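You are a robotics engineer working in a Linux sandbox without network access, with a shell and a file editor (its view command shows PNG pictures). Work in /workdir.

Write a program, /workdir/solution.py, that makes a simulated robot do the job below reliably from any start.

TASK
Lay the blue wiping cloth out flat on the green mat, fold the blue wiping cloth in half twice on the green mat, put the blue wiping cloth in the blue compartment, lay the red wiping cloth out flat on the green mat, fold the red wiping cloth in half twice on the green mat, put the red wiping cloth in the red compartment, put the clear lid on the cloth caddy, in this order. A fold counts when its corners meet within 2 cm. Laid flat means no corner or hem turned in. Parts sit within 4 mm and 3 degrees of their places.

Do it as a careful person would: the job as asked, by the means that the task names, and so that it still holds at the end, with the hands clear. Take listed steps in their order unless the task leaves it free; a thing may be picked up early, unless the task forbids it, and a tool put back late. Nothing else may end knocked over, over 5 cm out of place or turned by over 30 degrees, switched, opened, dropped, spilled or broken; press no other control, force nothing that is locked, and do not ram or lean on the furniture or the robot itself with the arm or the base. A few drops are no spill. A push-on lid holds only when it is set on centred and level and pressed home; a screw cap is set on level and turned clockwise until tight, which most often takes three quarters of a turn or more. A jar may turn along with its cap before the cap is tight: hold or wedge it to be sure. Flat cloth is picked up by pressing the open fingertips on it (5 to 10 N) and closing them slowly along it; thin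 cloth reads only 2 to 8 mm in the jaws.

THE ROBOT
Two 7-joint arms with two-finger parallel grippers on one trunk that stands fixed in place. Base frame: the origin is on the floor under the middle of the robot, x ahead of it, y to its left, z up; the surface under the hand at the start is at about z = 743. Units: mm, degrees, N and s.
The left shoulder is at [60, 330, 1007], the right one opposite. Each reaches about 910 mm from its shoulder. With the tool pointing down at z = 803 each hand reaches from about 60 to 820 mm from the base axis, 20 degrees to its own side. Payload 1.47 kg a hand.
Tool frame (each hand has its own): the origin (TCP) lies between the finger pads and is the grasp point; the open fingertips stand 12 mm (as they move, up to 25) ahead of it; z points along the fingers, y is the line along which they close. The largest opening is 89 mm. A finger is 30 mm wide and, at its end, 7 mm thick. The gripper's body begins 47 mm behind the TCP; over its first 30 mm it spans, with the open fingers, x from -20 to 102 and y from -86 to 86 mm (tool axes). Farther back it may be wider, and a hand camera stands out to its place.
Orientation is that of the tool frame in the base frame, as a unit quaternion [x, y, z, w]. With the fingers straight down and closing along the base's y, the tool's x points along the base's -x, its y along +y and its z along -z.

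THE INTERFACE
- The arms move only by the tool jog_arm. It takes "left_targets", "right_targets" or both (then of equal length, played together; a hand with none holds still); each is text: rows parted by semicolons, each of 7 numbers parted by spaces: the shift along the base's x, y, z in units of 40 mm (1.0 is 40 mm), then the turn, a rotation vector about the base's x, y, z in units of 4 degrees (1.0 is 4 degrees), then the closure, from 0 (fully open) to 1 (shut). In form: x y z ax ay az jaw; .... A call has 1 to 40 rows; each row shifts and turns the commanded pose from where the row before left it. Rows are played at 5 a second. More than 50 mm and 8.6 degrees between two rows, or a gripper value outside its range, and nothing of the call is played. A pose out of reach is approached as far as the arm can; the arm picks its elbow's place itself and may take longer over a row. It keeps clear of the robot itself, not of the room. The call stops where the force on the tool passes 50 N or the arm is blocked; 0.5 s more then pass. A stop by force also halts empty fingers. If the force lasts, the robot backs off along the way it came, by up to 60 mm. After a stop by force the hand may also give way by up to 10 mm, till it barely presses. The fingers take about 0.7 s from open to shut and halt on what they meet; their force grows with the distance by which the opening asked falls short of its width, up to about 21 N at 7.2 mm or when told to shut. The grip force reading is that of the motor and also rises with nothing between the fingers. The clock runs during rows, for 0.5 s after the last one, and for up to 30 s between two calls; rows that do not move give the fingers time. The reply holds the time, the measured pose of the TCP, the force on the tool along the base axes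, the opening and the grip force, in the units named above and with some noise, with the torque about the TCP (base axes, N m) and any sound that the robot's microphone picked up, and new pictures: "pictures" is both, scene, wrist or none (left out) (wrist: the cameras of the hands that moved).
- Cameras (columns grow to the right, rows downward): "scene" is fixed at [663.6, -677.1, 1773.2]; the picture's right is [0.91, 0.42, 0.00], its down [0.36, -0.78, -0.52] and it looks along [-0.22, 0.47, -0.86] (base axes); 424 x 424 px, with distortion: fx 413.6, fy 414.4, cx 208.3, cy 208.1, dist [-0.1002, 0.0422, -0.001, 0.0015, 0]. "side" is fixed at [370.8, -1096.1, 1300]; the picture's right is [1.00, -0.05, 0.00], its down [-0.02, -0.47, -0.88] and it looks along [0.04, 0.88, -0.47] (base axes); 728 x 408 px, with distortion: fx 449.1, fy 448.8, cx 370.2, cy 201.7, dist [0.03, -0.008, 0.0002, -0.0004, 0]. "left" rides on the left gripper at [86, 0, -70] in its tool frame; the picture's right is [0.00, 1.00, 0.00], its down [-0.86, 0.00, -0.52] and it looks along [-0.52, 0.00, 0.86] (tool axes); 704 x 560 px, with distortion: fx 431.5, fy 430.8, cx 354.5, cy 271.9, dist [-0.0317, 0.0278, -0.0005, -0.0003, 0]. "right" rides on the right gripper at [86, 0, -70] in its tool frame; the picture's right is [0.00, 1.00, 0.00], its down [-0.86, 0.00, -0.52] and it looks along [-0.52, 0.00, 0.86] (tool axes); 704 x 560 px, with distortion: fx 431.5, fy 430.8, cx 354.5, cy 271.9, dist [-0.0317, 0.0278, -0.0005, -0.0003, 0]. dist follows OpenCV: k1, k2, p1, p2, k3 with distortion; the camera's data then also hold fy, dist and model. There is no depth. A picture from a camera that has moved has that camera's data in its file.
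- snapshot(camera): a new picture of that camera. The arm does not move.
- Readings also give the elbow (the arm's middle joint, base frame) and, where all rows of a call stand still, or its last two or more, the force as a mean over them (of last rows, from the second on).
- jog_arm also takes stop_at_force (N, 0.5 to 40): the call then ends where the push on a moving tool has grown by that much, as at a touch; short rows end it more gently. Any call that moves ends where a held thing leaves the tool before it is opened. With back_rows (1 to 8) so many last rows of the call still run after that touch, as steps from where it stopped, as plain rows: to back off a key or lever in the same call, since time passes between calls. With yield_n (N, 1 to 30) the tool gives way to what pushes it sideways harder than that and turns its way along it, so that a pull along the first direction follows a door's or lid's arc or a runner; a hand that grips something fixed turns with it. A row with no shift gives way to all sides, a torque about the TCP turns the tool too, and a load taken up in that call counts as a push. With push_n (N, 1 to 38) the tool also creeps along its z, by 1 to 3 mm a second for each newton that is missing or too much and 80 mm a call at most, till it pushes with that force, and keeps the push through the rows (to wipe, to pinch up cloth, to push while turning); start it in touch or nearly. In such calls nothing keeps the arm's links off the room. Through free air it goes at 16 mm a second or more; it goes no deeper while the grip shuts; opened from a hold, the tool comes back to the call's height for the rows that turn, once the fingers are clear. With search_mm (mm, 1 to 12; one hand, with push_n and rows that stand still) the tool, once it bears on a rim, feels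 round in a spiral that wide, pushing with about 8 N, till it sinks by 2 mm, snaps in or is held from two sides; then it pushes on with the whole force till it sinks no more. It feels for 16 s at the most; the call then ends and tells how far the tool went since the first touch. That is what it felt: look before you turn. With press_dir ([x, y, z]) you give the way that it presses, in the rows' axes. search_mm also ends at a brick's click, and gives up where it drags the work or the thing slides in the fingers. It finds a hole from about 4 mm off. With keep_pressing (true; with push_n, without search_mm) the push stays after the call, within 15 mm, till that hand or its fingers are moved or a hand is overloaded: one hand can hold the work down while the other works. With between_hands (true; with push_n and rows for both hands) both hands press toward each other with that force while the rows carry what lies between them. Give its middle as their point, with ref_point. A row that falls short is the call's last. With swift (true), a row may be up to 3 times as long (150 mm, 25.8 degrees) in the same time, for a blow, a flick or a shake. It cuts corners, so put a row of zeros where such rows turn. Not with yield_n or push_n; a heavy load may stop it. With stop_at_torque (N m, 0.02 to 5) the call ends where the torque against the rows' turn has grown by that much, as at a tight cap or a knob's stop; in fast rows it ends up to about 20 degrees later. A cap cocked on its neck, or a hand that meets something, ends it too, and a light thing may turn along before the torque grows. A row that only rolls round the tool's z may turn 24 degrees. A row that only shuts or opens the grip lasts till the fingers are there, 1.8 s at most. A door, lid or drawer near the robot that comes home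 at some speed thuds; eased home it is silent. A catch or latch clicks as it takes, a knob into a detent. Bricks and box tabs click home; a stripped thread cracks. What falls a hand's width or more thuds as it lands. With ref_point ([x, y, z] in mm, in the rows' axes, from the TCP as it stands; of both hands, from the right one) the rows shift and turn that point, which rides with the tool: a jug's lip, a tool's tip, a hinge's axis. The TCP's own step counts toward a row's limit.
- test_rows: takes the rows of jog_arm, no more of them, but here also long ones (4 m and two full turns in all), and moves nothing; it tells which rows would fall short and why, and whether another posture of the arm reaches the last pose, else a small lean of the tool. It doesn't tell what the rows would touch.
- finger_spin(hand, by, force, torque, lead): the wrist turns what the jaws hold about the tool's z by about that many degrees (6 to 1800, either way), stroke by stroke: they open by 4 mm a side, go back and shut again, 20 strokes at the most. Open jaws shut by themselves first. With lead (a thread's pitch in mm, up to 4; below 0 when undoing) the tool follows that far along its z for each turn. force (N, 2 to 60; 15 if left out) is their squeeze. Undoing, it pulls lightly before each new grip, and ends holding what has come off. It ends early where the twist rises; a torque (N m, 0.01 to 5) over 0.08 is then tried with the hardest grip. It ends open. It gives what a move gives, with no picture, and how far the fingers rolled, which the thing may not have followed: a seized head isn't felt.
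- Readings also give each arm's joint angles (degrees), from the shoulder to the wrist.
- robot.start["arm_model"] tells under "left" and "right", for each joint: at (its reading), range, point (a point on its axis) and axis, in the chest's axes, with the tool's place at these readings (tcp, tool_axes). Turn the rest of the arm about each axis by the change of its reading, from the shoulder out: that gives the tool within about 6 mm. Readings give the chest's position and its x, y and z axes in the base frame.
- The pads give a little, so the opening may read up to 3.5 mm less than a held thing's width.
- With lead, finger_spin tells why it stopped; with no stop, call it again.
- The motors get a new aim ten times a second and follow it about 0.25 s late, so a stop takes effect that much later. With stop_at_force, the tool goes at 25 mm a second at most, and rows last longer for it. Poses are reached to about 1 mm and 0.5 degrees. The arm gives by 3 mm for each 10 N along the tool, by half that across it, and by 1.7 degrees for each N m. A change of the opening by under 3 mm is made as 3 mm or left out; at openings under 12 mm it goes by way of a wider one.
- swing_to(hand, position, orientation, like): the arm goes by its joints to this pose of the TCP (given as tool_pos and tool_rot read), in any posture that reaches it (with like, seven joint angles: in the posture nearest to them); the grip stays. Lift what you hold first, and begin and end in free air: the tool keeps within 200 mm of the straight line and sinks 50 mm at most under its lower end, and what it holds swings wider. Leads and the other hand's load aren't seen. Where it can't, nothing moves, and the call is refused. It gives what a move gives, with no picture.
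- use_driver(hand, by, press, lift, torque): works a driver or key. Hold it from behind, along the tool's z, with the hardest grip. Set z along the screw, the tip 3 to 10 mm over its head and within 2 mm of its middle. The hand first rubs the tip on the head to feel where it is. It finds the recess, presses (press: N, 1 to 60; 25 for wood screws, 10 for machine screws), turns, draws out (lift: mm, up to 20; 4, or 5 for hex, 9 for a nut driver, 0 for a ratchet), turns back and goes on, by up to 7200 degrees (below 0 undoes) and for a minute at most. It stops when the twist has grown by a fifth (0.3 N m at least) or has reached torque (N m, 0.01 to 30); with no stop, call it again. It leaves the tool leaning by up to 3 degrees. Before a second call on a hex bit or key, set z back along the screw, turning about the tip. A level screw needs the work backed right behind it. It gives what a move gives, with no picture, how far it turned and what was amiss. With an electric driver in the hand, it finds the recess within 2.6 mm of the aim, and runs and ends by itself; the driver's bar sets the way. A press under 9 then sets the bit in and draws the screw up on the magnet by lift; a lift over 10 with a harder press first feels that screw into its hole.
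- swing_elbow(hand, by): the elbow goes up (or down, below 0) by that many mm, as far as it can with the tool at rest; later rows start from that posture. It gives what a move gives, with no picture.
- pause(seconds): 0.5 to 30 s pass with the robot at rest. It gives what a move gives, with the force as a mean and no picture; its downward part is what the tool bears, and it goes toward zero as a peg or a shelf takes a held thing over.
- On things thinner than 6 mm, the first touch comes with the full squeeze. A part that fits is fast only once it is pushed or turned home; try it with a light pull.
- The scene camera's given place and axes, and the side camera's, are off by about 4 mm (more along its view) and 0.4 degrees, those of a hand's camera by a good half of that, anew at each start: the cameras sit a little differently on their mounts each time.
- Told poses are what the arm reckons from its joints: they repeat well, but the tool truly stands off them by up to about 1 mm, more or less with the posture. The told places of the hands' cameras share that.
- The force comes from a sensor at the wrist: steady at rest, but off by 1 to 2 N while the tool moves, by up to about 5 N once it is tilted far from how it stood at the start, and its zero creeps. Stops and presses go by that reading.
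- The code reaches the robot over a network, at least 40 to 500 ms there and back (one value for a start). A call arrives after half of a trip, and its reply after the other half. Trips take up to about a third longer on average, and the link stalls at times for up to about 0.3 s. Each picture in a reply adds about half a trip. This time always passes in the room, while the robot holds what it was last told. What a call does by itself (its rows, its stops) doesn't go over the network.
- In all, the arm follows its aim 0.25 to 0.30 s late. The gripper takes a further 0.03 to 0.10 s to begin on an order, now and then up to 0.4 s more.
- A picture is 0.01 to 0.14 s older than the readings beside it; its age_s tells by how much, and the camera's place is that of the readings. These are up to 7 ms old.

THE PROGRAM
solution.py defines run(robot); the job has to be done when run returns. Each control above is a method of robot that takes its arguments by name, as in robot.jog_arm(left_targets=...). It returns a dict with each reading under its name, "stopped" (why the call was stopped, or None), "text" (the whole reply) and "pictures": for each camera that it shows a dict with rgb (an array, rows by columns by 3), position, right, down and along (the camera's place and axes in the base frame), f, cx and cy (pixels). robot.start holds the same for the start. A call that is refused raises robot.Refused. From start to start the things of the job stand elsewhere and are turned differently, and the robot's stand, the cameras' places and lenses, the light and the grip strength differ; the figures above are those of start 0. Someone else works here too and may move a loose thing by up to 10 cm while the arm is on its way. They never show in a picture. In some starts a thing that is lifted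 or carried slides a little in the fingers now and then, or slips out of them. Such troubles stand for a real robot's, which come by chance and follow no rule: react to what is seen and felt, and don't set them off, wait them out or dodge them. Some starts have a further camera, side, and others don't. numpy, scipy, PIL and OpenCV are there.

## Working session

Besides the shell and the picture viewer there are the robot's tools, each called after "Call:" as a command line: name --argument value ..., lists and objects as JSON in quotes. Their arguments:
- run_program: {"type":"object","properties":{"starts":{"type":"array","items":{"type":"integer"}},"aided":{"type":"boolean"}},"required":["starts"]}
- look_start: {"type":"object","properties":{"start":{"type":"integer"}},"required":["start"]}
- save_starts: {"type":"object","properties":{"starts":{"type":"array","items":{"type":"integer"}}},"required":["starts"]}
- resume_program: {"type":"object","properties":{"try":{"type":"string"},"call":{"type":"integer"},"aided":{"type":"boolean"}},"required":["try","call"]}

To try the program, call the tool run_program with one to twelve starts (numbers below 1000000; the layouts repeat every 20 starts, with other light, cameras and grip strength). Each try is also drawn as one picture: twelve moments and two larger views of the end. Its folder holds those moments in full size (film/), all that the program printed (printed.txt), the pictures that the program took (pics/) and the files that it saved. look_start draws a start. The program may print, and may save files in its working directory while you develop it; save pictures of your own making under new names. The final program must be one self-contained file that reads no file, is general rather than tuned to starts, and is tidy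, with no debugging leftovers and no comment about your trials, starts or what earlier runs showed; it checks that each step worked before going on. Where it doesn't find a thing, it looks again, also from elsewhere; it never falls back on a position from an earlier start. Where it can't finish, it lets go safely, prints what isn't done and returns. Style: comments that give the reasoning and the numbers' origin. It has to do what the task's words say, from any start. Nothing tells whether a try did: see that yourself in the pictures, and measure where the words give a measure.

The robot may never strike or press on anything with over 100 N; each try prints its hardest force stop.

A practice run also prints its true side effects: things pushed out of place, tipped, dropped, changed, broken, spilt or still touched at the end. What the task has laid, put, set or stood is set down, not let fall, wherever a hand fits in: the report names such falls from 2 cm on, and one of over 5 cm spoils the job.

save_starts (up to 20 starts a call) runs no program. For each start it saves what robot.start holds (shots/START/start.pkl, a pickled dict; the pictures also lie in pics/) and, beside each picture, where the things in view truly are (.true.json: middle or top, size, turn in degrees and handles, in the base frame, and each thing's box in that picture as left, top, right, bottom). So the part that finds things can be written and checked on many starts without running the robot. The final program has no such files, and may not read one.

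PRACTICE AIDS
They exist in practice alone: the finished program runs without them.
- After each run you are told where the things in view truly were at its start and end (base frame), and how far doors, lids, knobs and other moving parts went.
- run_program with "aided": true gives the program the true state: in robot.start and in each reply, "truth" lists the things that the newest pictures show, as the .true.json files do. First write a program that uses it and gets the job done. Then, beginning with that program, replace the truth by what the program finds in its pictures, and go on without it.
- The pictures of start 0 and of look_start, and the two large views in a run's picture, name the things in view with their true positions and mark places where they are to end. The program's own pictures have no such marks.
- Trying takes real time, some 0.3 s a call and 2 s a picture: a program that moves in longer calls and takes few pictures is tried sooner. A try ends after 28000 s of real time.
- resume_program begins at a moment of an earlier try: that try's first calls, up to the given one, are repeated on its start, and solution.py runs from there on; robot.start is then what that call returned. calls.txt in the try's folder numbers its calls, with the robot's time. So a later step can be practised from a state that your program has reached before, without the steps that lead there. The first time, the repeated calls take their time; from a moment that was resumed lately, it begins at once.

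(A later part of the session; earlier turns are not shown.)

```bash
cd /workdir; head -c 29000 src/d_job.py
```

```text
# ---------------------------------------------------------------- the job

LOOK_YAW = {"left": 90.0, "right": -150.0}
V = dict(spread=5.0, draw=8.0, back=0.0, hstep=40.0, lean1=35.0, land1=12.0, taut1=3.0, w=38.0, lean=30.0, land=12.0, tail=60.0, drop=120.0,
         zb=24.0, up=12.0, taut=0.0, shallow=3.0, deep=35.0, sroll=6.0, spress=4.0, slack=9.0, skew=8.0, pitch=-20.0, rtail=60.0)
FAR = -0.012             # a hanging cloth ends in a corner: each mm from the hold lessens a bend's doubt
OPEN = 0.72 * SEEN ** 2  # ridges and a pleat cover up a quarter at most; more is a flap


class Job:
    def __init__(self, robot):
        self.robot = robot
        self.arms = Arms(robot)
        self.hands = Handling(self.arms)
        self.mat = None
        self.places = {}
        self.misses = 0
        self.hint = (np.zeros(2), 0.0)  # a place, and the doubt that each mm away from it adds to a corner

    # ---- looking

    def aside(self, hand):
        """Where a hand waits outside the other's view of the mat."""
        return pose((self.mat[0] - 80, self.mat[1] + (420 if hand == "left" else -380)), 900, self.arms.pose[hand][3], 40.0)

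    def make_room(self, hand):
        """Send the other hand aside if it is not there yet."""
        goal = self.aside(OTHER[hand])
        if length((goal - self.arms.pose[OTHER[hand]])[:3]) > 20:
            self.arms.travel({OTHER[hand]: goal})

    def look(self, hand, xy, height=420.0, alone=False, yaw=None):
        """A top view round xy. The other hand steps aside unless this one moves `alone`."""
        goals = {hand: look_pose(xy, height, LOOK_YAW[hand] if yaw is None else yaw)}
        if not alone:
            goals[OTHER[hand]] = self.aside(OTHER[hand])
        self.arms.travel(goals)
        return TopView(self.arms.picture(hand), xy)

    def mat_from(self, hand, yaw):
        view = self.look(hand, self.mat, yaw=yaw)
        return view.patches(colour_mask(view.rgb, "green"), 15000)[0]

    def find_mat(self):
        guess = np.array([480.0, 0.0])
        views = [TopView(shot, guess, (400, 500)) for shot in self.robot.start["pictures"].values()]
        seen = [p for v in views for p in v.patches(colour_mask(v.rgb, "green"), 15000)]
        self.mat = max(seen, key=lambda p: p.area).centre if seen else guess
        for _ in range(3):
            first, guess = self.mat_from("right", -85.0), self.mat
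            self.mat, _, self.mat_size = first.box()
            if length(self.mat - guess) < 40:
                break
        # A camera's error on its mount turns with the hand: looks from two sides tell it from the mat's place.
        mats = first, self.mat_from("right", -205.0), self.mat_from("left", 100.0)
        axes = [np.array([m.view.shot["right"], m.view.shot["down"]])[:, :2].T for m in mats]
        error = np.linalg.solve(axes[0] - axes[1], mats[0].box()[0] - mats[1].box()[0])
        self.mat = self.mat - axes[0] @ error
        self.arms.camera_error = {"right": error, "left": np.linalg.solve(axes[2], mats[2].box()[0] - self.mat)}
        print("mats", [(m.box()[0].round(1), m.box()[2].round(1)) for m in mats])
        # The cloth is worked on a little toward the robot, where both hands reach all of it.
        self.middle = self.mat + [-12.0, np.clip(-0.1 * self.mat[1], -8, 8)]
        self.caddy = self.mat + [0, -300]

    def cloth_in(self, view, colour):
        """The cloth on the table; the caddy's floors and things beyond the table have its colour too."""
        found = [p for p in view.cloths(colour) if p.area > 6000 and p.centre[1] > self.mat[1] - 200
                 and p.centre[0] > self.mat[0] - 260 and length(p.centre - self.mat) < 560]
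        return min(found, key=lambda p: length(p.centre - self.mat), default=None)

    def find_cloth(self, colour, height=420.0):
        """Look where the cloth was last seen or laid, then all over the table."""
        search = self.mat + np.array([(0, 300), (0, 0), (200, 300), (0, 480), (220, 0)])
        for place in [self.places.get(colour, search[0]), *search]:
            for _ in range(3):
                hand = "left" if place[1] > self.mat[1] + 120 else "right"
                cloth = self.cloth_in(self.look(hand, place, height), colour)
                if cloth is None:
                    break
                off, place = length(cloth.centre - place), cloth.centre
                self.places[colour] = place
                if cloth.whole and off < 150 or off < 30:
                    break
            if cloth is not None:
                return cloth
        raise Trouble("the %s cloth is not in view" % colour)

    def held_cloth(self, colour, hand, xy):
        cloth = self.cloth_in(self.look(hand, xy, 380.0, alone=True), colour)
        if cloth is None:
            raise Trouble("the %s cloth is not where it was laid" % colour)
        return cloth

    # ---- laying flat

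    def floor(self, xy):
        return MAT_Z if (abs(xy - self.mat) < self.mat_size / 2 + 15).all() else TABLE_Z

    def corner_hold(self, hand, cloth, corner, edge):
        """Place and yaw for a pinch at a corner, its ridge along the edge that leaves by `edge`.

        26 mm in from that edge, the outer fingertip just stands on the hem. As in a pair
        of hands, the left hand has its camera over the edge, the right one away from it.
        """
        side = corner.ahead + corner.behind
        inward = across(edge) * np.sign(across(edge) @ side)
        spot = cloth.foothold(corner.place + 20 * edge + 28 * inward, edge, 36.0)
        return spot, yaw_along(hand, OUTWARD[hand] * edge)

    def next_hold(self, hand, cloth):
        """The best corner for this hand while the other one holds on, or None."""
        arms, options = self.arms, []
        held = arms.pose[OTHER[hand]][:2]
        for corner in cloth.corners():
            toward = unit(held - corner.place)
            for edge in (corner.ahead, corner.behind):
                spot, yaw = self.corner_hold(hand, cloth, corner, edge)
                # A corner that lies in line with the hands is the one that was just let go.
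                fresh = self.released is None or length(spot - self.released) > 70
                if fresh and arms.reaches(hand, spot) and all(
                        arms.gap({hand: pose(spot, MAT_Z + up, yaw, 36.0)}) > 8 for up in (0, 35, 70, 100)):
                    doubt = corner.doubt + FAR * length(held - corner.place)
                    options.append((doubt - edge @ toward / 2 + abs(yaw - PAIR_YAW[hand]) / 180, spot, yaw))
        return min(options, key=lambda o: o[0])[1:] if options else None

    def trail(self, colour, cloth):
        """Lift a heap by its best corner and draw it out long over the mat; returns how far it hung."""
        arms, hands = self.arms, self.hands
        corners = [c for c in cloth.corners() if arms.reaches("left", c.place + 33 * c.inward)]
        if not corners:
            raise Trouble("no corner of the %s cloth is within reach" % colour)
        corner = min(corners, key=lambda c: c.doubt + self.hint[1] * length(c.place - self.hint[0]))
        self.make_room("left")
        edge = max((corner.ahead, corner.behind), key=lambda e: abs(e[1]))
        spot = self.corner_hold("left", cloth, corner, edge)[0]
        hands.pinch({"left": (spot, yaw_for("left", edge, 90.0))}, floor=self.floor(spot))
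        self.places[colour] = self.middle
        held, spot = arms.pose["left"], self.mat + [0, 40]
        side_look = pose(spot - [45, 250], MAT_Z + 160, -100.0, 89.0, 85.0)
        arms.move({"left": [changed(held, z=MAT_Z + 200), pose(spot, MAT_Z + 375, PAIR_YAW["left"])]})
        arms.move({"right": [changed(side_look, pitch=50.0), side_look]})
        hands.check_holds(["left"])
        drop = hanging_length(arms.picture("right"), arms.tip("left"), colour, self.mat)
        way, lane = ramp(drop, 18), self.mat + [-90, -160]
        arms.move({"left": pose(lane, MAT_Z + way[0][1] + CLEAR, PAIR_YAW["left"]),
                   "right": pose(lane - [0, 330], MAT_Z + 240, -120.0, 89.0, LOOK_PITCH)}, hold=2)
        hands.lay(["left"], (0, 1), way, land=8.0, step=34.0)
        self.hint = (arms.pose["left"][:2].copy(), FAR)
        self.places[colour] = self.hint[0] - [0, drop / 2]
        return drop

    def lay_pair(self, way, points, span, yaws=None, step=34.0, back=12.0):
        """Lay a cloth from both hands so that it would lie in the middle of the mat."""
        # The way begins no nearer than 185 mm, where the hands would meet the arms' feet.
        start = max(self.middle[0] + (80 - points[-1][0]) * way, 185.0)
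        self.hands.carry_pair(np.array([start, self.middle[1]]), MAT_Z + points[0][1] + CLEAR, span, yaws)
        self.hands.lay(HANDS, (way, 0), points, step=step, back=back)
        self.hint = (np.array([self.arms.pose['left'][0], self.middle[1]]), 0.0)

    def unfurl(self, colour, cloth):
        """Open a heap so that a hem lies free.

        Drawn out by one corner, it ends in the opposite one. Laid down from these two it is
        a triangle, whose tip is a third corner; from that and its neighbour it falls open.
        """
        arms, hands = self.arms, self.hands
        # From a corner it hangs by 280 mm or more; else the next lift goes by the tip that trails now.
        if self.trail(colour, cloth) < 268:
            return hands.let_go(["left"])
        cloth, self.released = self.held_cloth(colour, "right", arms.pose["left"][:2] - [0, 250]), None
        # Pinches at the ends of an edge are 200 to 250 apart, those across the cloth 240 to 370.
        for hand, way, edge in (("right", 1, 238), ("left", -1, 255), ("right", 1, 255)):
            if not self.take_corner(hand, colour, cloth):
                break
            span = hands.stretch()
            print("span %.0f" % span)
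            if span < 150:
                raise Trouble("the hands hold the cloth too near together")
            self.lay_pair(way, ramp(172, 24) if span > edge else ramp(DROP, 16), span, PAIR_YAW)
            self.places[colour] = self.middle
            if span <= edge:
                break
            free = OTHER[hand]
            self.released = arms.pose[free][:2]
            hands.let_go([free])
            arms.raise_elbows([hand])
            cloth = self.held_cloth(colour, free, self.middle + [-20 * way, 40 * OUTWARD[free]])
        hands.let_go([h for h in HANDS if arms.pose[h][6] == 0])

    def take_corner(self, hand, colour, cloth):
        """Pinch one layer at the best free corner; a miss or a double pinch is tried anew."""
        arms, press = self.arms, 4.0
        for tries_left in (2, 1, 0):
            hold = self.next_hold(hand, cloth)
            if hold is None:
                break
            try:
                self.hands.pinch({hand: hold}, press=press, floor=self.floor(hold[0]))
                if arms.width(hand) < DOUBLE or not tries_left:
                    return True
                # The pinch has raised the upper layer from the lower one, which a lighter one leaves lying.
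                press = 2.5
                arms.move({hand: changed(arms.pose[hand], (*(25 * unit(hold[0] - cloth.centre)), -8))})
                self.hands.let_go([hand])
            except Trouble:
                if arms.pose[hand][6] > 0 or arms.width(hand) >= HELD:
                    raise
                press = 8.0
            cloth = self.held_cloth(colour, hand, hold[0] + 0.2 * (hold[0] - arms.pose[OTHER[hand]][:2]))
        return False

    def hem_holds(self, cloth, ways=(1, -1)):
        """The best two pinches on one hem, and the side (1 far, -1 near) that it has to go to."""
        arms, options = self.arms, []
        for doubt, first, last in cloth.hems():
            edge = unit(last - first)
            spots = [cloth.foothold(end + 22 * s * edge + 30 * across(edge), edge, 36.0, 40)
                     for end, s in ((first, 1), (last, -1))]
            # The cloth has to trail on the side that it lies on now, or the held hem turns over.
            for way in ways:
                spot = dict(zip(("right", "left"), spots[::way]))
                turn = np.degrees(np.arctan2(*(way * edge)))
                if abs(turn) > 105 or not all(arms.reaches(h, spot[h]) for h in HANDS):
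                    continue
                for rank, ends in enumerate(((90, -270), (90, -90), (270, -90), (270, -270))):
                    yaws = {h: end - turn for h, end in zip(HANDS, ends)}
                    if (all(YAW_RANGE[h][0] <= yaws[h] <= YAW_RANGE[h][1] for h in HANDS)
                            and arms.gap({h: pose(spot[h], MAT_Z, yaws[h], 36.0) for h in HANDS}) > 10):
                        options.append((doubt + abs(turn) / 45 + rank / 4, {h: (spot[h], yaws[h]) for h in HANDS}, way))
        return min(options, key=lambda o: o[0])[1:] if options else (None, None)

    def lay_by_hem(self, holds, way):
        """Take a hem by both ends and lay the cloth down anew; the rest falls open."""
        self.hands.pinch(holds, press=5.0, floor=min(self.floor(xy) for xy, _ in holds.values()))
        self.lay_pair(way, ramp(DROP - 3, 14), length(holds["left"][0] - holds["right"][0]) - 1, step=V["hstep"], back=V["back"])
        self.hands.spread(HANDS, (way, 0))

    def on_mat(self, cloth):
        return bool((abs(cloth.outline - self.mat) < self.mat_size / 2 + 3).all())

    def is_flat(self, cloth):
        """Nothing turned in; and so little slack or shear that the first fold will meet."""
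        if not (cloth.whole and self.on_mat(cloth) and cloth.area > OPEN and abs(cloth.box()[1][1]) < 0.3):
            return False
        sides, (cut, dent) = cloth.sides(), cloth.flaws()
        return (cut < 11 and dent < 14 and sides.max() > SIDE - 10
                and np.ptp(sides) < V["slack"] and abs(cloth.skew()) < V["skew"])

    def flatten(self, colour, cloth, folds):
        """One step toward a flat cloth: lay it by a hem, or unfurl it if none shows or that does not help."""
        # Of a failed first fold the near side is a hem; the far one only looks like one.
        holds, way = self.hem_holds(cloth, (-1,) if folds else (1, -1))
        self.misses = self.misses + 1 if cloth.area < OPEN else 0
        if folds > 1:
            self.hint = (cloth.square()[0], 0.05)  # where a packet has its own corners
        if holds is None or self.misses > 2:
            self.misses = 0
            self.unfurl(colour, cloth)
        else:
            self.places[colour] = self.middle
            self.lay_by_hem(holds, way)

    # ---- folding

    def fold_first(self, cloth):
        """Lift the cloth along its middle line, so that the halves hang together, and lay it down."""
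        hands, ends = self.hands, cloth.square()
        left, right = (ends[0] + ends[1]) / 2, (ends[2] + ends[3]) / 2
        line = unit(right - left)
        left, right = (cloth.halfway(p, line) for p in (left + 23 * line, right - 23 * line))
        line = unit(right - left)
        hands.pinch({"left": (left, yaw_along("left", line)), "right": (right, yaw_along("right", line))}, press=7.0)
        points = ramp(SIDE / 2 - 10, 10, 3.0)
        end = np.clip(500, self.mat[0] - 25, self.mat[0] + 55)
        hands.carry_pair(np.array([end - points[-1][0], self.middle[1]]), MAT_Z + points[0][1] + CLEAR,
                         length(right - left) + V["taut1"], lean=V["lean1"])
        hands.lay(HANDS, (1, 0), points, land=V["land1"], step=24.0, back=0.0)
        hands.slip_off(HANDS, (1, 0))
        return np.array([end - 50, self.middle[1]])

    def take_ridge(self, strip):
        """Hold a strip across its middle; returns the hands at its far and its near side.

        Only by the crease does a pinch take both layers. It raises them into a ridge, and the
        other hand takes that in the air. The hands lean apart to find room so close together.
        """
        arms, ends = self.arms, strip.square()
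        crease, hems = (ends[1] + ends[2]) / 2, (ends[0] + ends[3]) / 2
        line = unit(crease - hems)
        crease, hems = (strip.halfway(p, line) for p in (crease - 29 * line, hems + 27 * line))
        line = unit(crease - hems)
        crease, hems = crease + 11 * line, hems - 3 * line
        # The far side goes to the hand whose shoulder is nearer.
        far, near = HANDS if self.mat[1] > 20 else HANDS[::-1]
        ridge = pose(hems, MAT_Z + V["zb"], yaw_along(near, -line), 60.0, V["pitch"])
        arms.travel({near: changed(ridge, (*(-90 * line), 56)), far: pose(crease, TRAVEL_Z, yaw_along(far, line), V["w"])})
        self.hands.pinch({far: (crease, yaw_along(far, line))}, V["w"], 10.0, MAT_Z + 1, pace=6.0)
        arms.shift([far], (0, 0, V["up"]), pitch=V["pitch"])
        arms.move({near: [changed(ridge, (*(-10 * line), 46)), ridge]}, 25.0)
        for lower in (0, 7, 14):
            shut = [changed(ridge, (0, 0, -lower), opening=w, yaw=ridge[3] + 0.6 * (k % 2))
                    for k, w in enumerate((60, 45, 30, 20, 13, 0, 0, 0))]
            arms.move({near: shut}, 20.0)
            print("     ridge", lower, arms.width(far), arms.width(near))
            if arms.width(near) > DOUBLE:
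                break
        self.hands.check_holds(HANDS)
        return far, near

    def fold_second(self, strip):
        """The same across the strip, laid toward the caddy."""
        arms, hands = self.arms, self.hands
        far, near = self.take_ridge(strip)
        span = length((arms.pose[far] - arms.pose[near])[:2]) + V["taut"]
        rise = arms.pose[far][2] - arms.pose[near][2]
        points = ramp(V["drop"] - 0.8 * (V["up"] - V["zb"] + 12), 12, V["shallow"])
        # A last, low stretch draws the bottom layer straight.
        points += [(points[-1][0] + 0.7 * V["tail"], 20.0), (points[-1][0] + V["tail"], V["land"])]
        end = np.array([arms.pose[far][0] - span / 2, self.mat[1] - 45])
        upright, forward = heading(V["lean"])
        ways = {}
        for h, side, up in ((far, 1, rise), (near, -1, 0.0)):
            yaw, z = yaw_along(h, (side, 0)), MAT_Z + points[0][1] + CLEAR
            start = pose(end + [side * span / 2, points[-1][0] - up * forward], z + up * upright, yaw, 0.0, V["pitch"])
            ways[h] = [changed(arms.pose[h], z=z + up), changed(start, roll=roll_for(yaw, (0, -1), V["lean"]))]
        arms.move(ways, 32.0, hold=3)
        hands.check_holds(HANDS)
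        self.draw_packet(ways, points)
        hands.slip_off(HANDS, (0, -1))
        arms.move({far: changed(arms.pose[far], (60, 0, 30)), near: changed(arms.pose[near], (-60, 0, 30))})
        return end + [0, 55]

    def draw_packet(self, ways, points):
        self.arms.move({h: [changed(way[-1], (0, -u, z - points[0][1] - CLEAR)) for u, z in points] for h, way in ways.items()}, 24.0)
        self.hands.check_holds(ways)

    def take_packet(self, packet):
        """Scoop a packet up by its last fold; returns how long it trails from the fingers."""
        ends = packet.square()
        back, line = (ends[2] + ends[3]) / 2, unit(ends[2] - ends[3])
        self.hands.scoop("right", back, across(line), yaw_along("right", line))
        print("     scoop", self.arms.width("right"))
        return length((ends[0] + ends[1]) / 2 - back) - V["deep"]

    def neaten(self, packet):
        """Hang the packet by its fold and lay it anew: that takes the slack out of its bottom layer."""
        arms = self.arms
        points = ramp(self.take_packet(packet) + 8, 12, 3.0)
        points += [(points[-1][0] + 0.7 * V["rtail"], 20.0), (points[-1][0] + V["rtail"], 9.0)]
        end = np.array([self.mat[0] - 35, self.mat[1] - 45])
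        start = pose(end + [0, points[-1][0]], MAT_Z + points[0][1] + CLEAR, -180.0)
        way = [changed(arms.pose["right"], z=start[2]), start]
        arms.move({"right": way}, 32.0, hold=3)
        self.hands.check_holds(["right"])
        self.draw_packet({"right": way}, points)
        self.hands.slip_off(["right"], (0, -1))
        return end + [0, 50]

    def is_strip(self, cloth):
        if not (cloth.whole and self.on_mat(cloth) and abs(cloth.box()[1][1]) < 0.3):
            return False
        return bool((abs(cloth.box()[2] - [SEEN / 2, SEEN]) < 16).all())

    def is_packet(self, cloth):
        if not (cloth.whole and self.on_mat(cloth) and abs(cloth.box()[1][1]) < 0.5):
            return False
        return bool((abs(cloth.box()[2] - SEEN / 2) < 22).all())

    # ---- stowing

    def find_compartment(self, colour):
        """Centre and axis of a compartment's coloured floor, and a view of it from straight above."""
        for shift, height in (((0, 0), 330), ((0, 0), 480), ((0, -120), 480)):
            place = self.caddy[:2] + [-90 if colour == "blue" else 90, 0] + shift
            for _ in range(3):
                view = self.look("right", place, height)
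                floors = [p for p in view.patches(colour_mask(view.rgb, colour), 22000) if p.area < 36000
                          and length(p.centre - place) < 200]
                if not floors:
                    break
                centre, axis, _ = floors[0].box()
                if height == 330 and length(centre - place) < 25:
                    return centre, axis, view
                place, height = centre, 330
        raise Trouble("the %s compartment is not in view" % colour)

    def carry_in(self, packet, centre, axis):
        """Take the packet by its last fold and draw it over the rim into the compartment."""
        arms, hands, tail = self.arms, self.hands, self.take_packet(packet)
        inward = -across(axis)
        wall, end = centre - 88 * inward, tail + 26
        way = [pose(wall + u * inward, MAT_Z + z, yaw_along("right", axis)) for u, z in
               ((-55, tail + 35), (0, tail + 12), (0.4 * tail, 46 + 0.35 * tail), (0.8 * tail, 60),
                (end - 10, 42), (end, 24), (end, 11))]
        arms.move({"right": [changed(arms.pose["right"], z=way[0][2]), way[0]]}, 30.0, hold=1)
        hands.check_holds(["right"])
        arms.move({"right": way[1:]}, 16.0)
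        hands.check_holds(["right"])
        arms.move({"right": [changed(way[-1], (*(u * inward), up), opening=20.0)
                             for u, up in ((1, 0), (3, 1), (12, 6), (14, 30), (10, 110))]})

    def take_back(self, colour, spot):
        """Draw a cloth out of the caddy, onto the mat."""
        self.hands.pinch({"right": (spot, -180.0)}, 44.0, 7.0, MAT_Z + 6)
        self.arms.shift(["right"], z=MAT_Z + 330)
        self.places[colour] = self.middle
        self.set_down()

    def is_stowed(self, colour, centre, axis, before):
        self.look("right", centre, 330.0)
        return True

    def stow(self, colour, packet):
        centre, axis, before = self.find_compartment(colour)
        self.carry_in(packet, centre, axis)
        if self.is_stowed(colour, centre, axis, before):
            return True
        self.take_back(colour, centre)
        return False

    def put_away(self, colour):
        """Each round looks at the cloth and takes the one step that its state calls for."""
        folds, self.misses, self.hint = 0, 0, (np.zeros(2), 0.0)
        for _ in range(60):
            try:
                cloth = self.find_cloth(colour, 330.0 if folds else 420.0)
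                if folds == 3 and self.is_packet(cloth):
                    if self.stow(colour, cloth):
                        return
                    folds = 0
                elif folds == 2 and self.is_packet(cloth):
                    self.places[colour], folds = self.neaten(cloth), 3
                elif folds == 1 and self.is_strip(cloth):
                    self.places[colour], folds = self.fold_second(cloth), 2
                elif self.is_flat(cloth):
                    self.places[colour], folds = self.fold_first(cloth), 1
                else:
                    failed, folds = folds, 0
                    self.flatten(colour, cloth, failed)
            except Trouble:
                fail()
                self.recover()
        raise Trouble("the %s cloth is not folded and put away" % colour)

    # ---- the lid

    def locate(self, name, place, finder):
        """What `finder` tells of a rigid thing. Two looks from opposite sides cancel the camera's error."""
        self.make_room("right")
        for shift, height in (((0, 0), 350), ((0, 0), 480), ((130, -60), 480), ((-90, -60), 480), ((0, 120), 480)):
            finds, aim = [], place + shift
            for _ in range(5):
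                # The first look is from the side that the wrist is turned to already.
                yaw = -270.0 if (self.arms.pose["right"][3] < -180) != bool(finds) else -90.0
                self.arms.travel({"right": look_pose(aim, height, yaw)})
                found = finder(self.arms.picture("right"), aim)
                if found is None:
                    break
                centred = height == 350 and length(found[:2] - aim) < (18 if finds else 45)
                finds, aim, height = finds + [found] if centred else [], found[:2], 350
                if len(finds) == 2:
                    return np.mean(finds, 0)
        raise Trouble("the %s is not to be found" % name)

    def feel_down(self, p, lowest):
        """Go down from the pose p to the first touch; returns the fingertips' height there."""
        self.arms.travel({"right": p})
        if not self.arms.move({"right": changed(p, z=lowest)}, 5.0, stop_at_force=4.0):
            return lowest
        return self.arms.tip("right")[2] + tip_shortfall(p[6])

    def take_lid(self, lid, foot):
        """Grip the knob as deep as the lid allows; the lid's foot is no higher than `foot`."""
        arms = self.arms
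        # The fingers close along the lid's length, so that its long ends cannot dip.
        above = pose(lid, foot + 46, lid[2] - 90, 60.0, lid[3])
        top = self.feel_down(above, TABLE_Z)
        # Shutting fingers grow longer, so the tips are set 2 mm over the lid as they will be then.
        arms.move({"right": [changed(above, z=top + 2), changed(above, z=top + 2, opening=0.0)]}, hold=3)
        print('grip', top, arms.width('right'))
        if abs(arms.width("right") - KNOB) > 4:
            raise Trouble("the knob is not in the fingers")

    def set_lid(self, place, foot):
        """Carry the lid low to a place (x, y, turn) and set it down with its foot at that height."""
        arms = self.arms
        held = arms.pose["right"]
        # 16 mm over the rim leave room for a lid that sinks in the fingers.
        over = pose(place, max(RIM_Z + 28, held[2] + 20), place[2] - 90)
        arms.move({"right": [changed(held, z=over[2]), over]}, 30.0, hold=1)
        if abs(arms.width("right") - KNOB) > 4:
            raise Trouble("the lid has slipped")
        over = changed(over, (*(place[:2] - arms.tip("right")[:2]), 0))
        arms.move({"right": changed(over, z=foot + PLATE - 6)}, 3.0, stop_at_force=4.0)
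        print('touch', (arms.tip('right') - [*place[:2], foot + PLATE + 2]).round(1))
        self.release_lid()

    def release_lid(self):
        p = changed(self.arms.pose["right"], z=self.arms.tip("right")[2], opening=60.0)
        self.arms.move({"right": [p, p, p, changed(p, (0, 0, 45))]})

    def jiggle_lid(self, caddy):
        """Push the knob 4 mm each way between loose fingers: the lip drops in as it passes its seat."""
        for turn in (caddy[2], caddy[2] - 90):
            over = pose(caddy, RIM_Z + 50, turn - 90, 60.0)
            self.feel_down(over, RIM_Z + PLATE + 4)
            loose = changed(self.arms.pose["right"], opening=KNOB + 5)
            way = [changed(loose, (*(u * heading(turn)), 0)) for u in (0, 0, 6.5, 6.5, -6.5, -6.5, 0)]
            self.arms.move({"right": way + [changed(loose, opening=60.0), over]}, 4.5)

    def lid_is_home(self, caddy):
        """A lid that is not in its seat has its lip on the rim, 7 mm higher, at one of two opposite corners."""
        corner = 150 * heading(caddy[2]) + 60 * across(heading(caddy[2]))
        tops = [self.feel_down(pose(caddy[:2] + s * corner, RIM_Z + 18, caddy[2] - 90), RIM_Z - 3) for s in (1, -1)]
        self.arms.shift(["right"], z=TRAVEL_Z + 10)
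        print('tops', tops)
        return all(abs(top - SEAT_Z - PLATE) < 3 for top in tops)

    def close_caddy(self):
        place, spare = self.caddy[:2] + [40, -240], None
        for _ in range(7):
            lid = self.locate("lid", place, lid_in)
            print('lid', lid.round(1), _thing(self.arms, 'clear lid'))
            try:
                if spare is not None and (abs(lid[:2] - self.caddy[:2]) < LID - 5).all():
                    # It lies wrong on the caddy, or leans on it: back to the table, to begin anew.
                    self.take_lid(lid, RIM_Z)
                    self.set_lid(spare, TABLE_Z)
                else:
                    spare = lid if spare is None else spare
                    self.caddy = self.locate("caddy", self.caddy[:2], caddy_in)
    
```

```bash
cd /workdir; tail -c +28900 src/d_job.py; echo ------; cat dev/t9.py; echo -----; cat dev/log.py
```

```text
 None else spare
                    self.caddy = self.locate("caddy", self.caddy[:2], caddy_in)
                    self.take_lid(lid, TABLE_Z)
                    self.set_lid(self.caddy, SEAT_Z)
                    for _ in range(2):
                        if self.lid_is_home(self.caddy):
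                            return
                        self.jiggle_lid(self.caddy)
                    if self.lid_is_home(self.caddy):
                        return
            except Trouble:
                fail()
                self.release_lid()
            place = self.arms.pose["right"][:2].copy()
        raise Trouble("the lid is not on the caddy")

    # ---- when a step fails

    def set_down(self):
        """Set down what the hands hold, over the mat, and open them."""
        arms = self.arms
        holding = [h for h in HANDS if arms.pose[h][6] == 0 and arms.width(h) >= HELD]
        for h in set(HANDS) - set(holding):
            if arms.pose[h][2] < TRAVEL_Z - 15:
                self.hands.let_go([h])
            arms.travel({h: self.aside(h)})
        if holding:
            here = np.mean([arms.pose[h][:3] for h in holding], 0)
            # Going down on a slope draws the cloth out long instead of heaping it up.
            shift = self.middle - here[:2]
            shift += unit(shift) * np.clip(here[2] - MAT_Z + 70 - length(shift), 0, 120)
            arms.move({h: changed(arms.pose[h], (*shift, 0), z=MAT_Z + 14, roll=0.0) for h in holding}, 30.0)
            self.hands.let_go(holding)
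            self.hint = (here[:2] + shift, FAR)

    def recover(self):
        """Get the hands free; where the way to the mat is barred, they go straight down and open."""
        arms = self.arms
        for step in (self.set_down, arms.raise_elbows, self.set_down):
            try:
                step()
            except Trouble:
                fail()
                continue
            if step == self.set_down:
                return
        for h in HANDS:
            try:
                if arms.pose[h][6] == 0 and arms.width(h) >= HELD:
                    arms.move({h: changed(arms.pose[h], z=MAT_Z + 14)}, 20.0, stop_at_force=6.0)
                self.hands.let_go([h])
            except Trouble:
                fail()


def hanging_length(shot, top, colour, mat):
    """How far a cloth hangs below the point `top`, in a picture from the side."""
    sideways = unit(np.cross([0, 0, 1], top - shot["position"]))
    down, aside = np.mgrid[0:top[2] - MAT_Z, -130:131].astype(float)
    points = top + aside[..., None] * sideways - down[..., None] * np.array([0, 0, 1.0])
    rgb = cv2.remap(shot["rgb"], project(shot, points).astype(np.float32), None, cv2.INTER_LINEAR)
    # Only the table round the mat counts as background: beyond it stand other coloured things.
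    sight = points - shot["position"]
    behind = shot["position"] + sight * ((MAT_Z - shot["position"][2]) / np.minimum(sight[..., 2:], -1))
    clear = (behind[..., 0] > mat[0] - 225) & (np.linalg.norm(behind[..., :2] - mat, axis=-1) < 640)
    mask = cv2.morphologyEx((colour_mask(rgb, colour) & clear).astype(np.uint8), cv2.MORPH_OPEN, disc(3))
    count, _, stats, _ = cv2.connectedComponentsWithStats(cv2.morphologyEx(mask, cv2.MORPH_CLOSE, disc(11)))
    if count < 2:
        return 200.0  # it ends above that background, and no cloth hangs much shorter
    part = stats[1 + np.argmax(stats[1:, cv2.CC_STAT_AREA])]
    return float(part[cv2.CC_STAT_TOP] + part[cv2.CC_STAT_HEIGHT]) + 4  # the pale hem goes unseen


def run(robot):
    job = Job(robot)
    try:
        job.find_mat()
        for colour in ("blue", "red"):
            job.put_away(colour)
        job.close_caddy()
    except Trouble as trouble:
        print("Not done:", trouble)
        job.recover()
    job.arms.travel({h: changed(job.aside(h), z=980.0) for h in HANDS})
------
# batch harness: real loop, truth gates, every step recorded
LOG['arms'] = None
_fc = Job.find_cloth
def find_cloth(self, *a, **k):
    c = _fc(self, *a, **k); LOG['seenpic'] = LOG['n']
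    if LOG.get('pending'):
        kind, d = LOG.pop('pending'); rec(kind, pic=LOG['n'], **d)
        if kind in ('f2', 'neat'): print('R', kind, d['v'], '%.0f' % spread(self.arms), layers(self.arms) if own(self.arms) is not None else '')
        if kind == 'f1': print('R', kind, d['v'], [ints(q) for q in pairs(self.arms)])
        if kind == 'hem': print('R', kind, d['v'], 'way', d['way'], d['before']['open'], '->', d['after']['open'], 'flat' if self.is_flat(c) else '')
    return c
Job.find_cloth = find_cloth
def stepped(name, kind, **choices):
    f = getattr(Job, name)
    def g(self, *a):
        v = vary(**choices); REC.clear(); snap(self.arms, 'before'); n = LOG['seenpic']
        r = f(self, *a); snap(self.arms, 'after')
        LOG['pending'] = kind, dict(V=dict(V), v=v, pic0=n, way=a[1] if kind == 'hem' else 0, **REC)
        return r
    setattr(Job, name, g)
stepped('lay_by_hem', 'hem', back=[0, 6, 12], hstep=[30, 44])
stepped('fold_first', 'f1', lean1=[35])
stepped('fold_second', 'f2', tail=[30, 60], lean=[15, 30])
stepped('neaten', 'neat', rtail=[30, 60], deep=[30, 35])
stepped('unfurl', 'unfurl', slack=[11], skew=[9])
traced(Job, 'neaten')
_strip, _packet = Job.is_strip, Job.is_packet
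Job.is_strip = lambda s, c: _strip(s, c) and max(map(length, pairs(s.arms)), default=0) < 22
Job.is_packet = lambda s, c: _packet(s, c) and spread(s.arms) < 45
def is_stowed(self, colour, centre, axis, before):
    n = LOG['n']; self.look("right", centre, 330.0); snap(self.arms, 'after')
    rec('stow', V=V, pic0=n, pic=LOG['n'], centre=centre, axis=axis, **REC)
    print('R stow', '%.0f' % spread(self.arms), layers(self.arms), ints(own(self.arms).mean(0)[:2] - centre), ints(np.array(_cloth(self.arms)['centre'][:2]) - centre))
    return colour == 'blue' and spread(self.arms) < 26
Job.is_stowed = is_stowed
def run(robot):
    job = Job(robot); arms = LOG['arms'] = job.arms; random.seed(os.urandom(8)); print(os.getcwd())
    LOG['cap'] = 3100; V.update(slack=11, skew=9)
    try:
        job.find_mat(); print('mat', job.mat.round(1), _thing(arms, 'green mat')['top'], arms.camera_error)
        for c in ('blue', 'red'):
            LOG['colour'] = c; job.put_away(c)
    except Late: print('LATE')
    except Exception: fail()
    print('real %.0f' % (time.time() - LOG['t0']))
-----


# ---- dev logging (not part of the final program)
import pickle, time, traceback, builtins
def print(*a, **k):
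    with open('log.txt', 'a') as f: builtins.print(*a, **k, file=f)
LOG = dict(n=0, t0=time.time(), colour='blue', pinch=None, F=None, seenpic=0)
def _thing(arms, name):
    return next((t for t in (arms.reading.get('truth') or []) if t['name'] == name), None)
def _cloth(arms):
    return _thing(arms, LOG['colour'] + ' wiping cloth')
def say(arms, *a):
    t = _cloth(arms)
    print('%3.0fs' % arms.reading['time_s'], *a, *([] if t is None or 'own_corners' not in t else [' '.join('%d,%d,%d' % (k[0], k[1], k[2] - 743) for k in t['own_corners']), t.get('lies_open')]))
_picture = Arms.picture
def picture(self, camera):
    shot = _picture(self, camera); LOG['n'] += 1
    pickle.dump((shot, _cloth(self), {h: self.tip(h) for h in HANDS}, LOG['colour'], self.reading.get('truth')), open('k_%02d.pkl' % LOG['n'], 'wb'))
    say(self, 'pic', LOG['n'], camera)
    return shot
Arms.picture = picture
_pinch = Handling.pinch
def pinch(self, holds, *a, **k):
    LOG['pinch'] = holds
    pickle.dump(holds, open('p_%02d.pkl' % LOG['n'], 'wb'))
    try: _pinch(self, holds, *a, **k)
    finally: print('     pinch', *['%s %s y%.0f w%.1f' % (h[0], np.round(v[0]).astype(int).tolist(), v[1], self.arms.width(h)) for h, v in holds.items()], 'F', LOG.get('F'))
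Handling.pinch = pinch
_touch = Handling.touch
def touch(self, holds, *a, **k):
    r = _touch(self, holds, *a, **k); LOG['F'] = [(float(self.arms.force(h)[2]), round(float(self.arms.tip(h)[2]) - 743, 1)) for h in holds]; return r
Handling.touch = touch

def fail():
    print(''.join(traceback.format_exc().splitlines(True)[-4:]), end='')

_init = Arms.__init__
def init(self, robot):
    class R:
        def __getattr__(_, name):
            f = getattr(robot, name)
            if name not in ('jog_arm', 'swing_elbow'): return f
            def g(**k):
                t = time.time(); r = f(**k)
                open('times.txt', 'a').write('%s %.1f sim %.1f real %.1f %s\n' % (name, r['time_s'], r['time_s'] - self.reading['time_s'], time.time() - t, r['stopped'] or ''))
                return r
            return g
    _init(self, R())
Arms.__init__ = init
print('clock', time.strftime('%H:%M:%S'))

def shape(tag, cloth):
    q = cloth.square()
    print('     %s box %s area %.3f short %s' % (tag, cloth.box()[2].round(), cloth.area / SIDE ** 2, [int(np.linalg.norm(cloth.outline - k, axis=1).min()) for k in q]))

import os, random, itertools
def own(arms):
    t = _cloth(arms)
    return None if t is None or 'own_corners' not in t else np.array(t['own_corners'], float)
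def pairs(arms):
    "lower minus upper, for the best pairing"
    k = own(arms)
    if k is None: return []
    best = min((((0, 1), (2, 3)), ((0, 3), (1, 2))), key=lambda q: sum(length(k[a] - k[b]) for a, b in q))
    best = sorted(best, key=lambda ab: -k[list(ab), 1].mean())
    return [(k[a] - k[b]) * (1 if k[a][2] < k[b][2] else -1) for a, b in best]
def spread(arms):
    k = own(arms)
    return 999 if k is None else max(length(a - b) for a, b in itertools.combinations(k, 2))
def meas(c):
    s, (cut, dent) = c.sides(), c.flaws()
    return 'sides %s cut %.0f dent %.0f skew %.0f area %.3f at %s %+.0f' % (s.round().astype(int).tolist(), cut, dent, c.skew(), c.area / SEEN ** 2, c.centre.round().astype(int).tolist(), np.degrees(np.arcsin(c.box()[1][1])))
def traced(cls, name, after=None):
    f = getattr(cls, name)
    def g(self, *a, **k):
        if after is None: say(self.arms, '>>', name)
        r = f(self, *a, **k)
        if after: after(self, name, r)
        return r
    setattr(cls, name, g)
for n in ('unfurl', 'fold_first', 'fold_second', 'carry_in', 'take_back', 'recover'): traced(Job, n)
traced(Job, 'find_cloth', lambda s, n, r: print('     seen', meas(r)))
traced(Job, 'lay_by_hem', lambda s, n, r: say(s.arms, '<< lay_by_hem'))
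traced(Job, 'hem_holds', lambda s, n, r: print('     hem way', r[1]))
def _tips(s): return ' '.join('%s(%d,%d,%d)w%.1f' % (h[0], *(s.arms.tip(h) - [0, 0, 743]), s.arms.width(h)) for h in HANDS if s.arms.pose[h][6] == 0)
_lay = Handling.lay
def lay(self, *a, **k):
    say(self.arms, '   hang', _tips(self)); _lay(self, *a, **k); say(self.arms, '   laid', _tips(self))
Handling.lay = lay
_move = Arms.move
class Late(BaseException): pass
def move(self, ways, *a, **k):
    if time.time() - LOG['t0'] > LOG.get('cap', 1e9): raise Late
    try: return _move(self, ways, *a, **k)
    except FellShort:
        print('SHORT', {h: (ints(np.atleast_2d(w)[-1]), ints(self.pose[h]), ints(self.reading[h + '_joint angles'])) for h, w in ways.items()}, [ints(self.reading[h + '_elbow']) for h in HANDS]); raise
Arms.move = move
def vary(**choices):
    V.update({k: random.choice(v) for k, v in choices.items()})
    return ' '.join('%s=%g' % (k, V[k]) for k in choices)
def ints(v): return np.round(v).astype(int).tolist()

import json
REC = {}
def rec(kind, **k):
    with open('rec.jsonl', 'a') as f: f.write(json.dumps(dict(kind=kind, **k), default=lambda o: np.round(o, 1).tolist()) + '\n')
def snap(arms, tag):
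    REC[tag] = dict(k=own(arms), tips={h: [*arms.tip(h), arms.width(h)] for h in HANDS if arms.pose[h][6] == 0}, t=arms.reading['time_s'], open=(_cloth(arms) or {}).get('lies_open'))
def lay(self, hands, way, points, land=2.0, step=28.0, back=12.0):
    arms, way = self.arms, np.asarray(way, float)
    say(arms, '   hang', _tips(self)); snap(arms, 'hang'); REC['pinch'] = LOG['pinch']; REC['F'] = LOG['F']
    end = points[-1][0]; at = {h: arms.pose[h].copy() for h in hands}
    go = lambda pts: arms.move({h: [changed(at[h], (*(u * way), 0), z=MAT_Z + z) for u, z in pts] for h in hands}, step)
    rest = [(end - back / 3, 22), (end - back * 2 / 3, max(16, land + 4)), (end - back, land + 2), (end - back, land)]
    if LOG.get('split'):
        go(points); snap(arms, 'ramp'); go(rest)
    else: go(points + rest)
    self.check_holds(hands); say(arms, '   laid', _tips(self)); snap(arms, 'laid')
Handling.lay = lay

_dp = Job.draw_packet
def draw_packet(self, ways, points):
    say(self.arms, '   hang', _tips(self)); snap(self.arms, 'hang'); REC['pinch'] = LOG['pinch']; REC['F'] = LOG['F']
    _dp(self, ways, points); say(self.arms, '   laid', _tips(self)); snap(self.arms, 'laid')
Job.draw_packet = draw_packet
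def layers(arms):
    "corners by rising height, about their mean"
    k = own(arms); k = k[np.argsort(k[:, 2], kind='stable')]
    return ints(k - k.mean(0))
```

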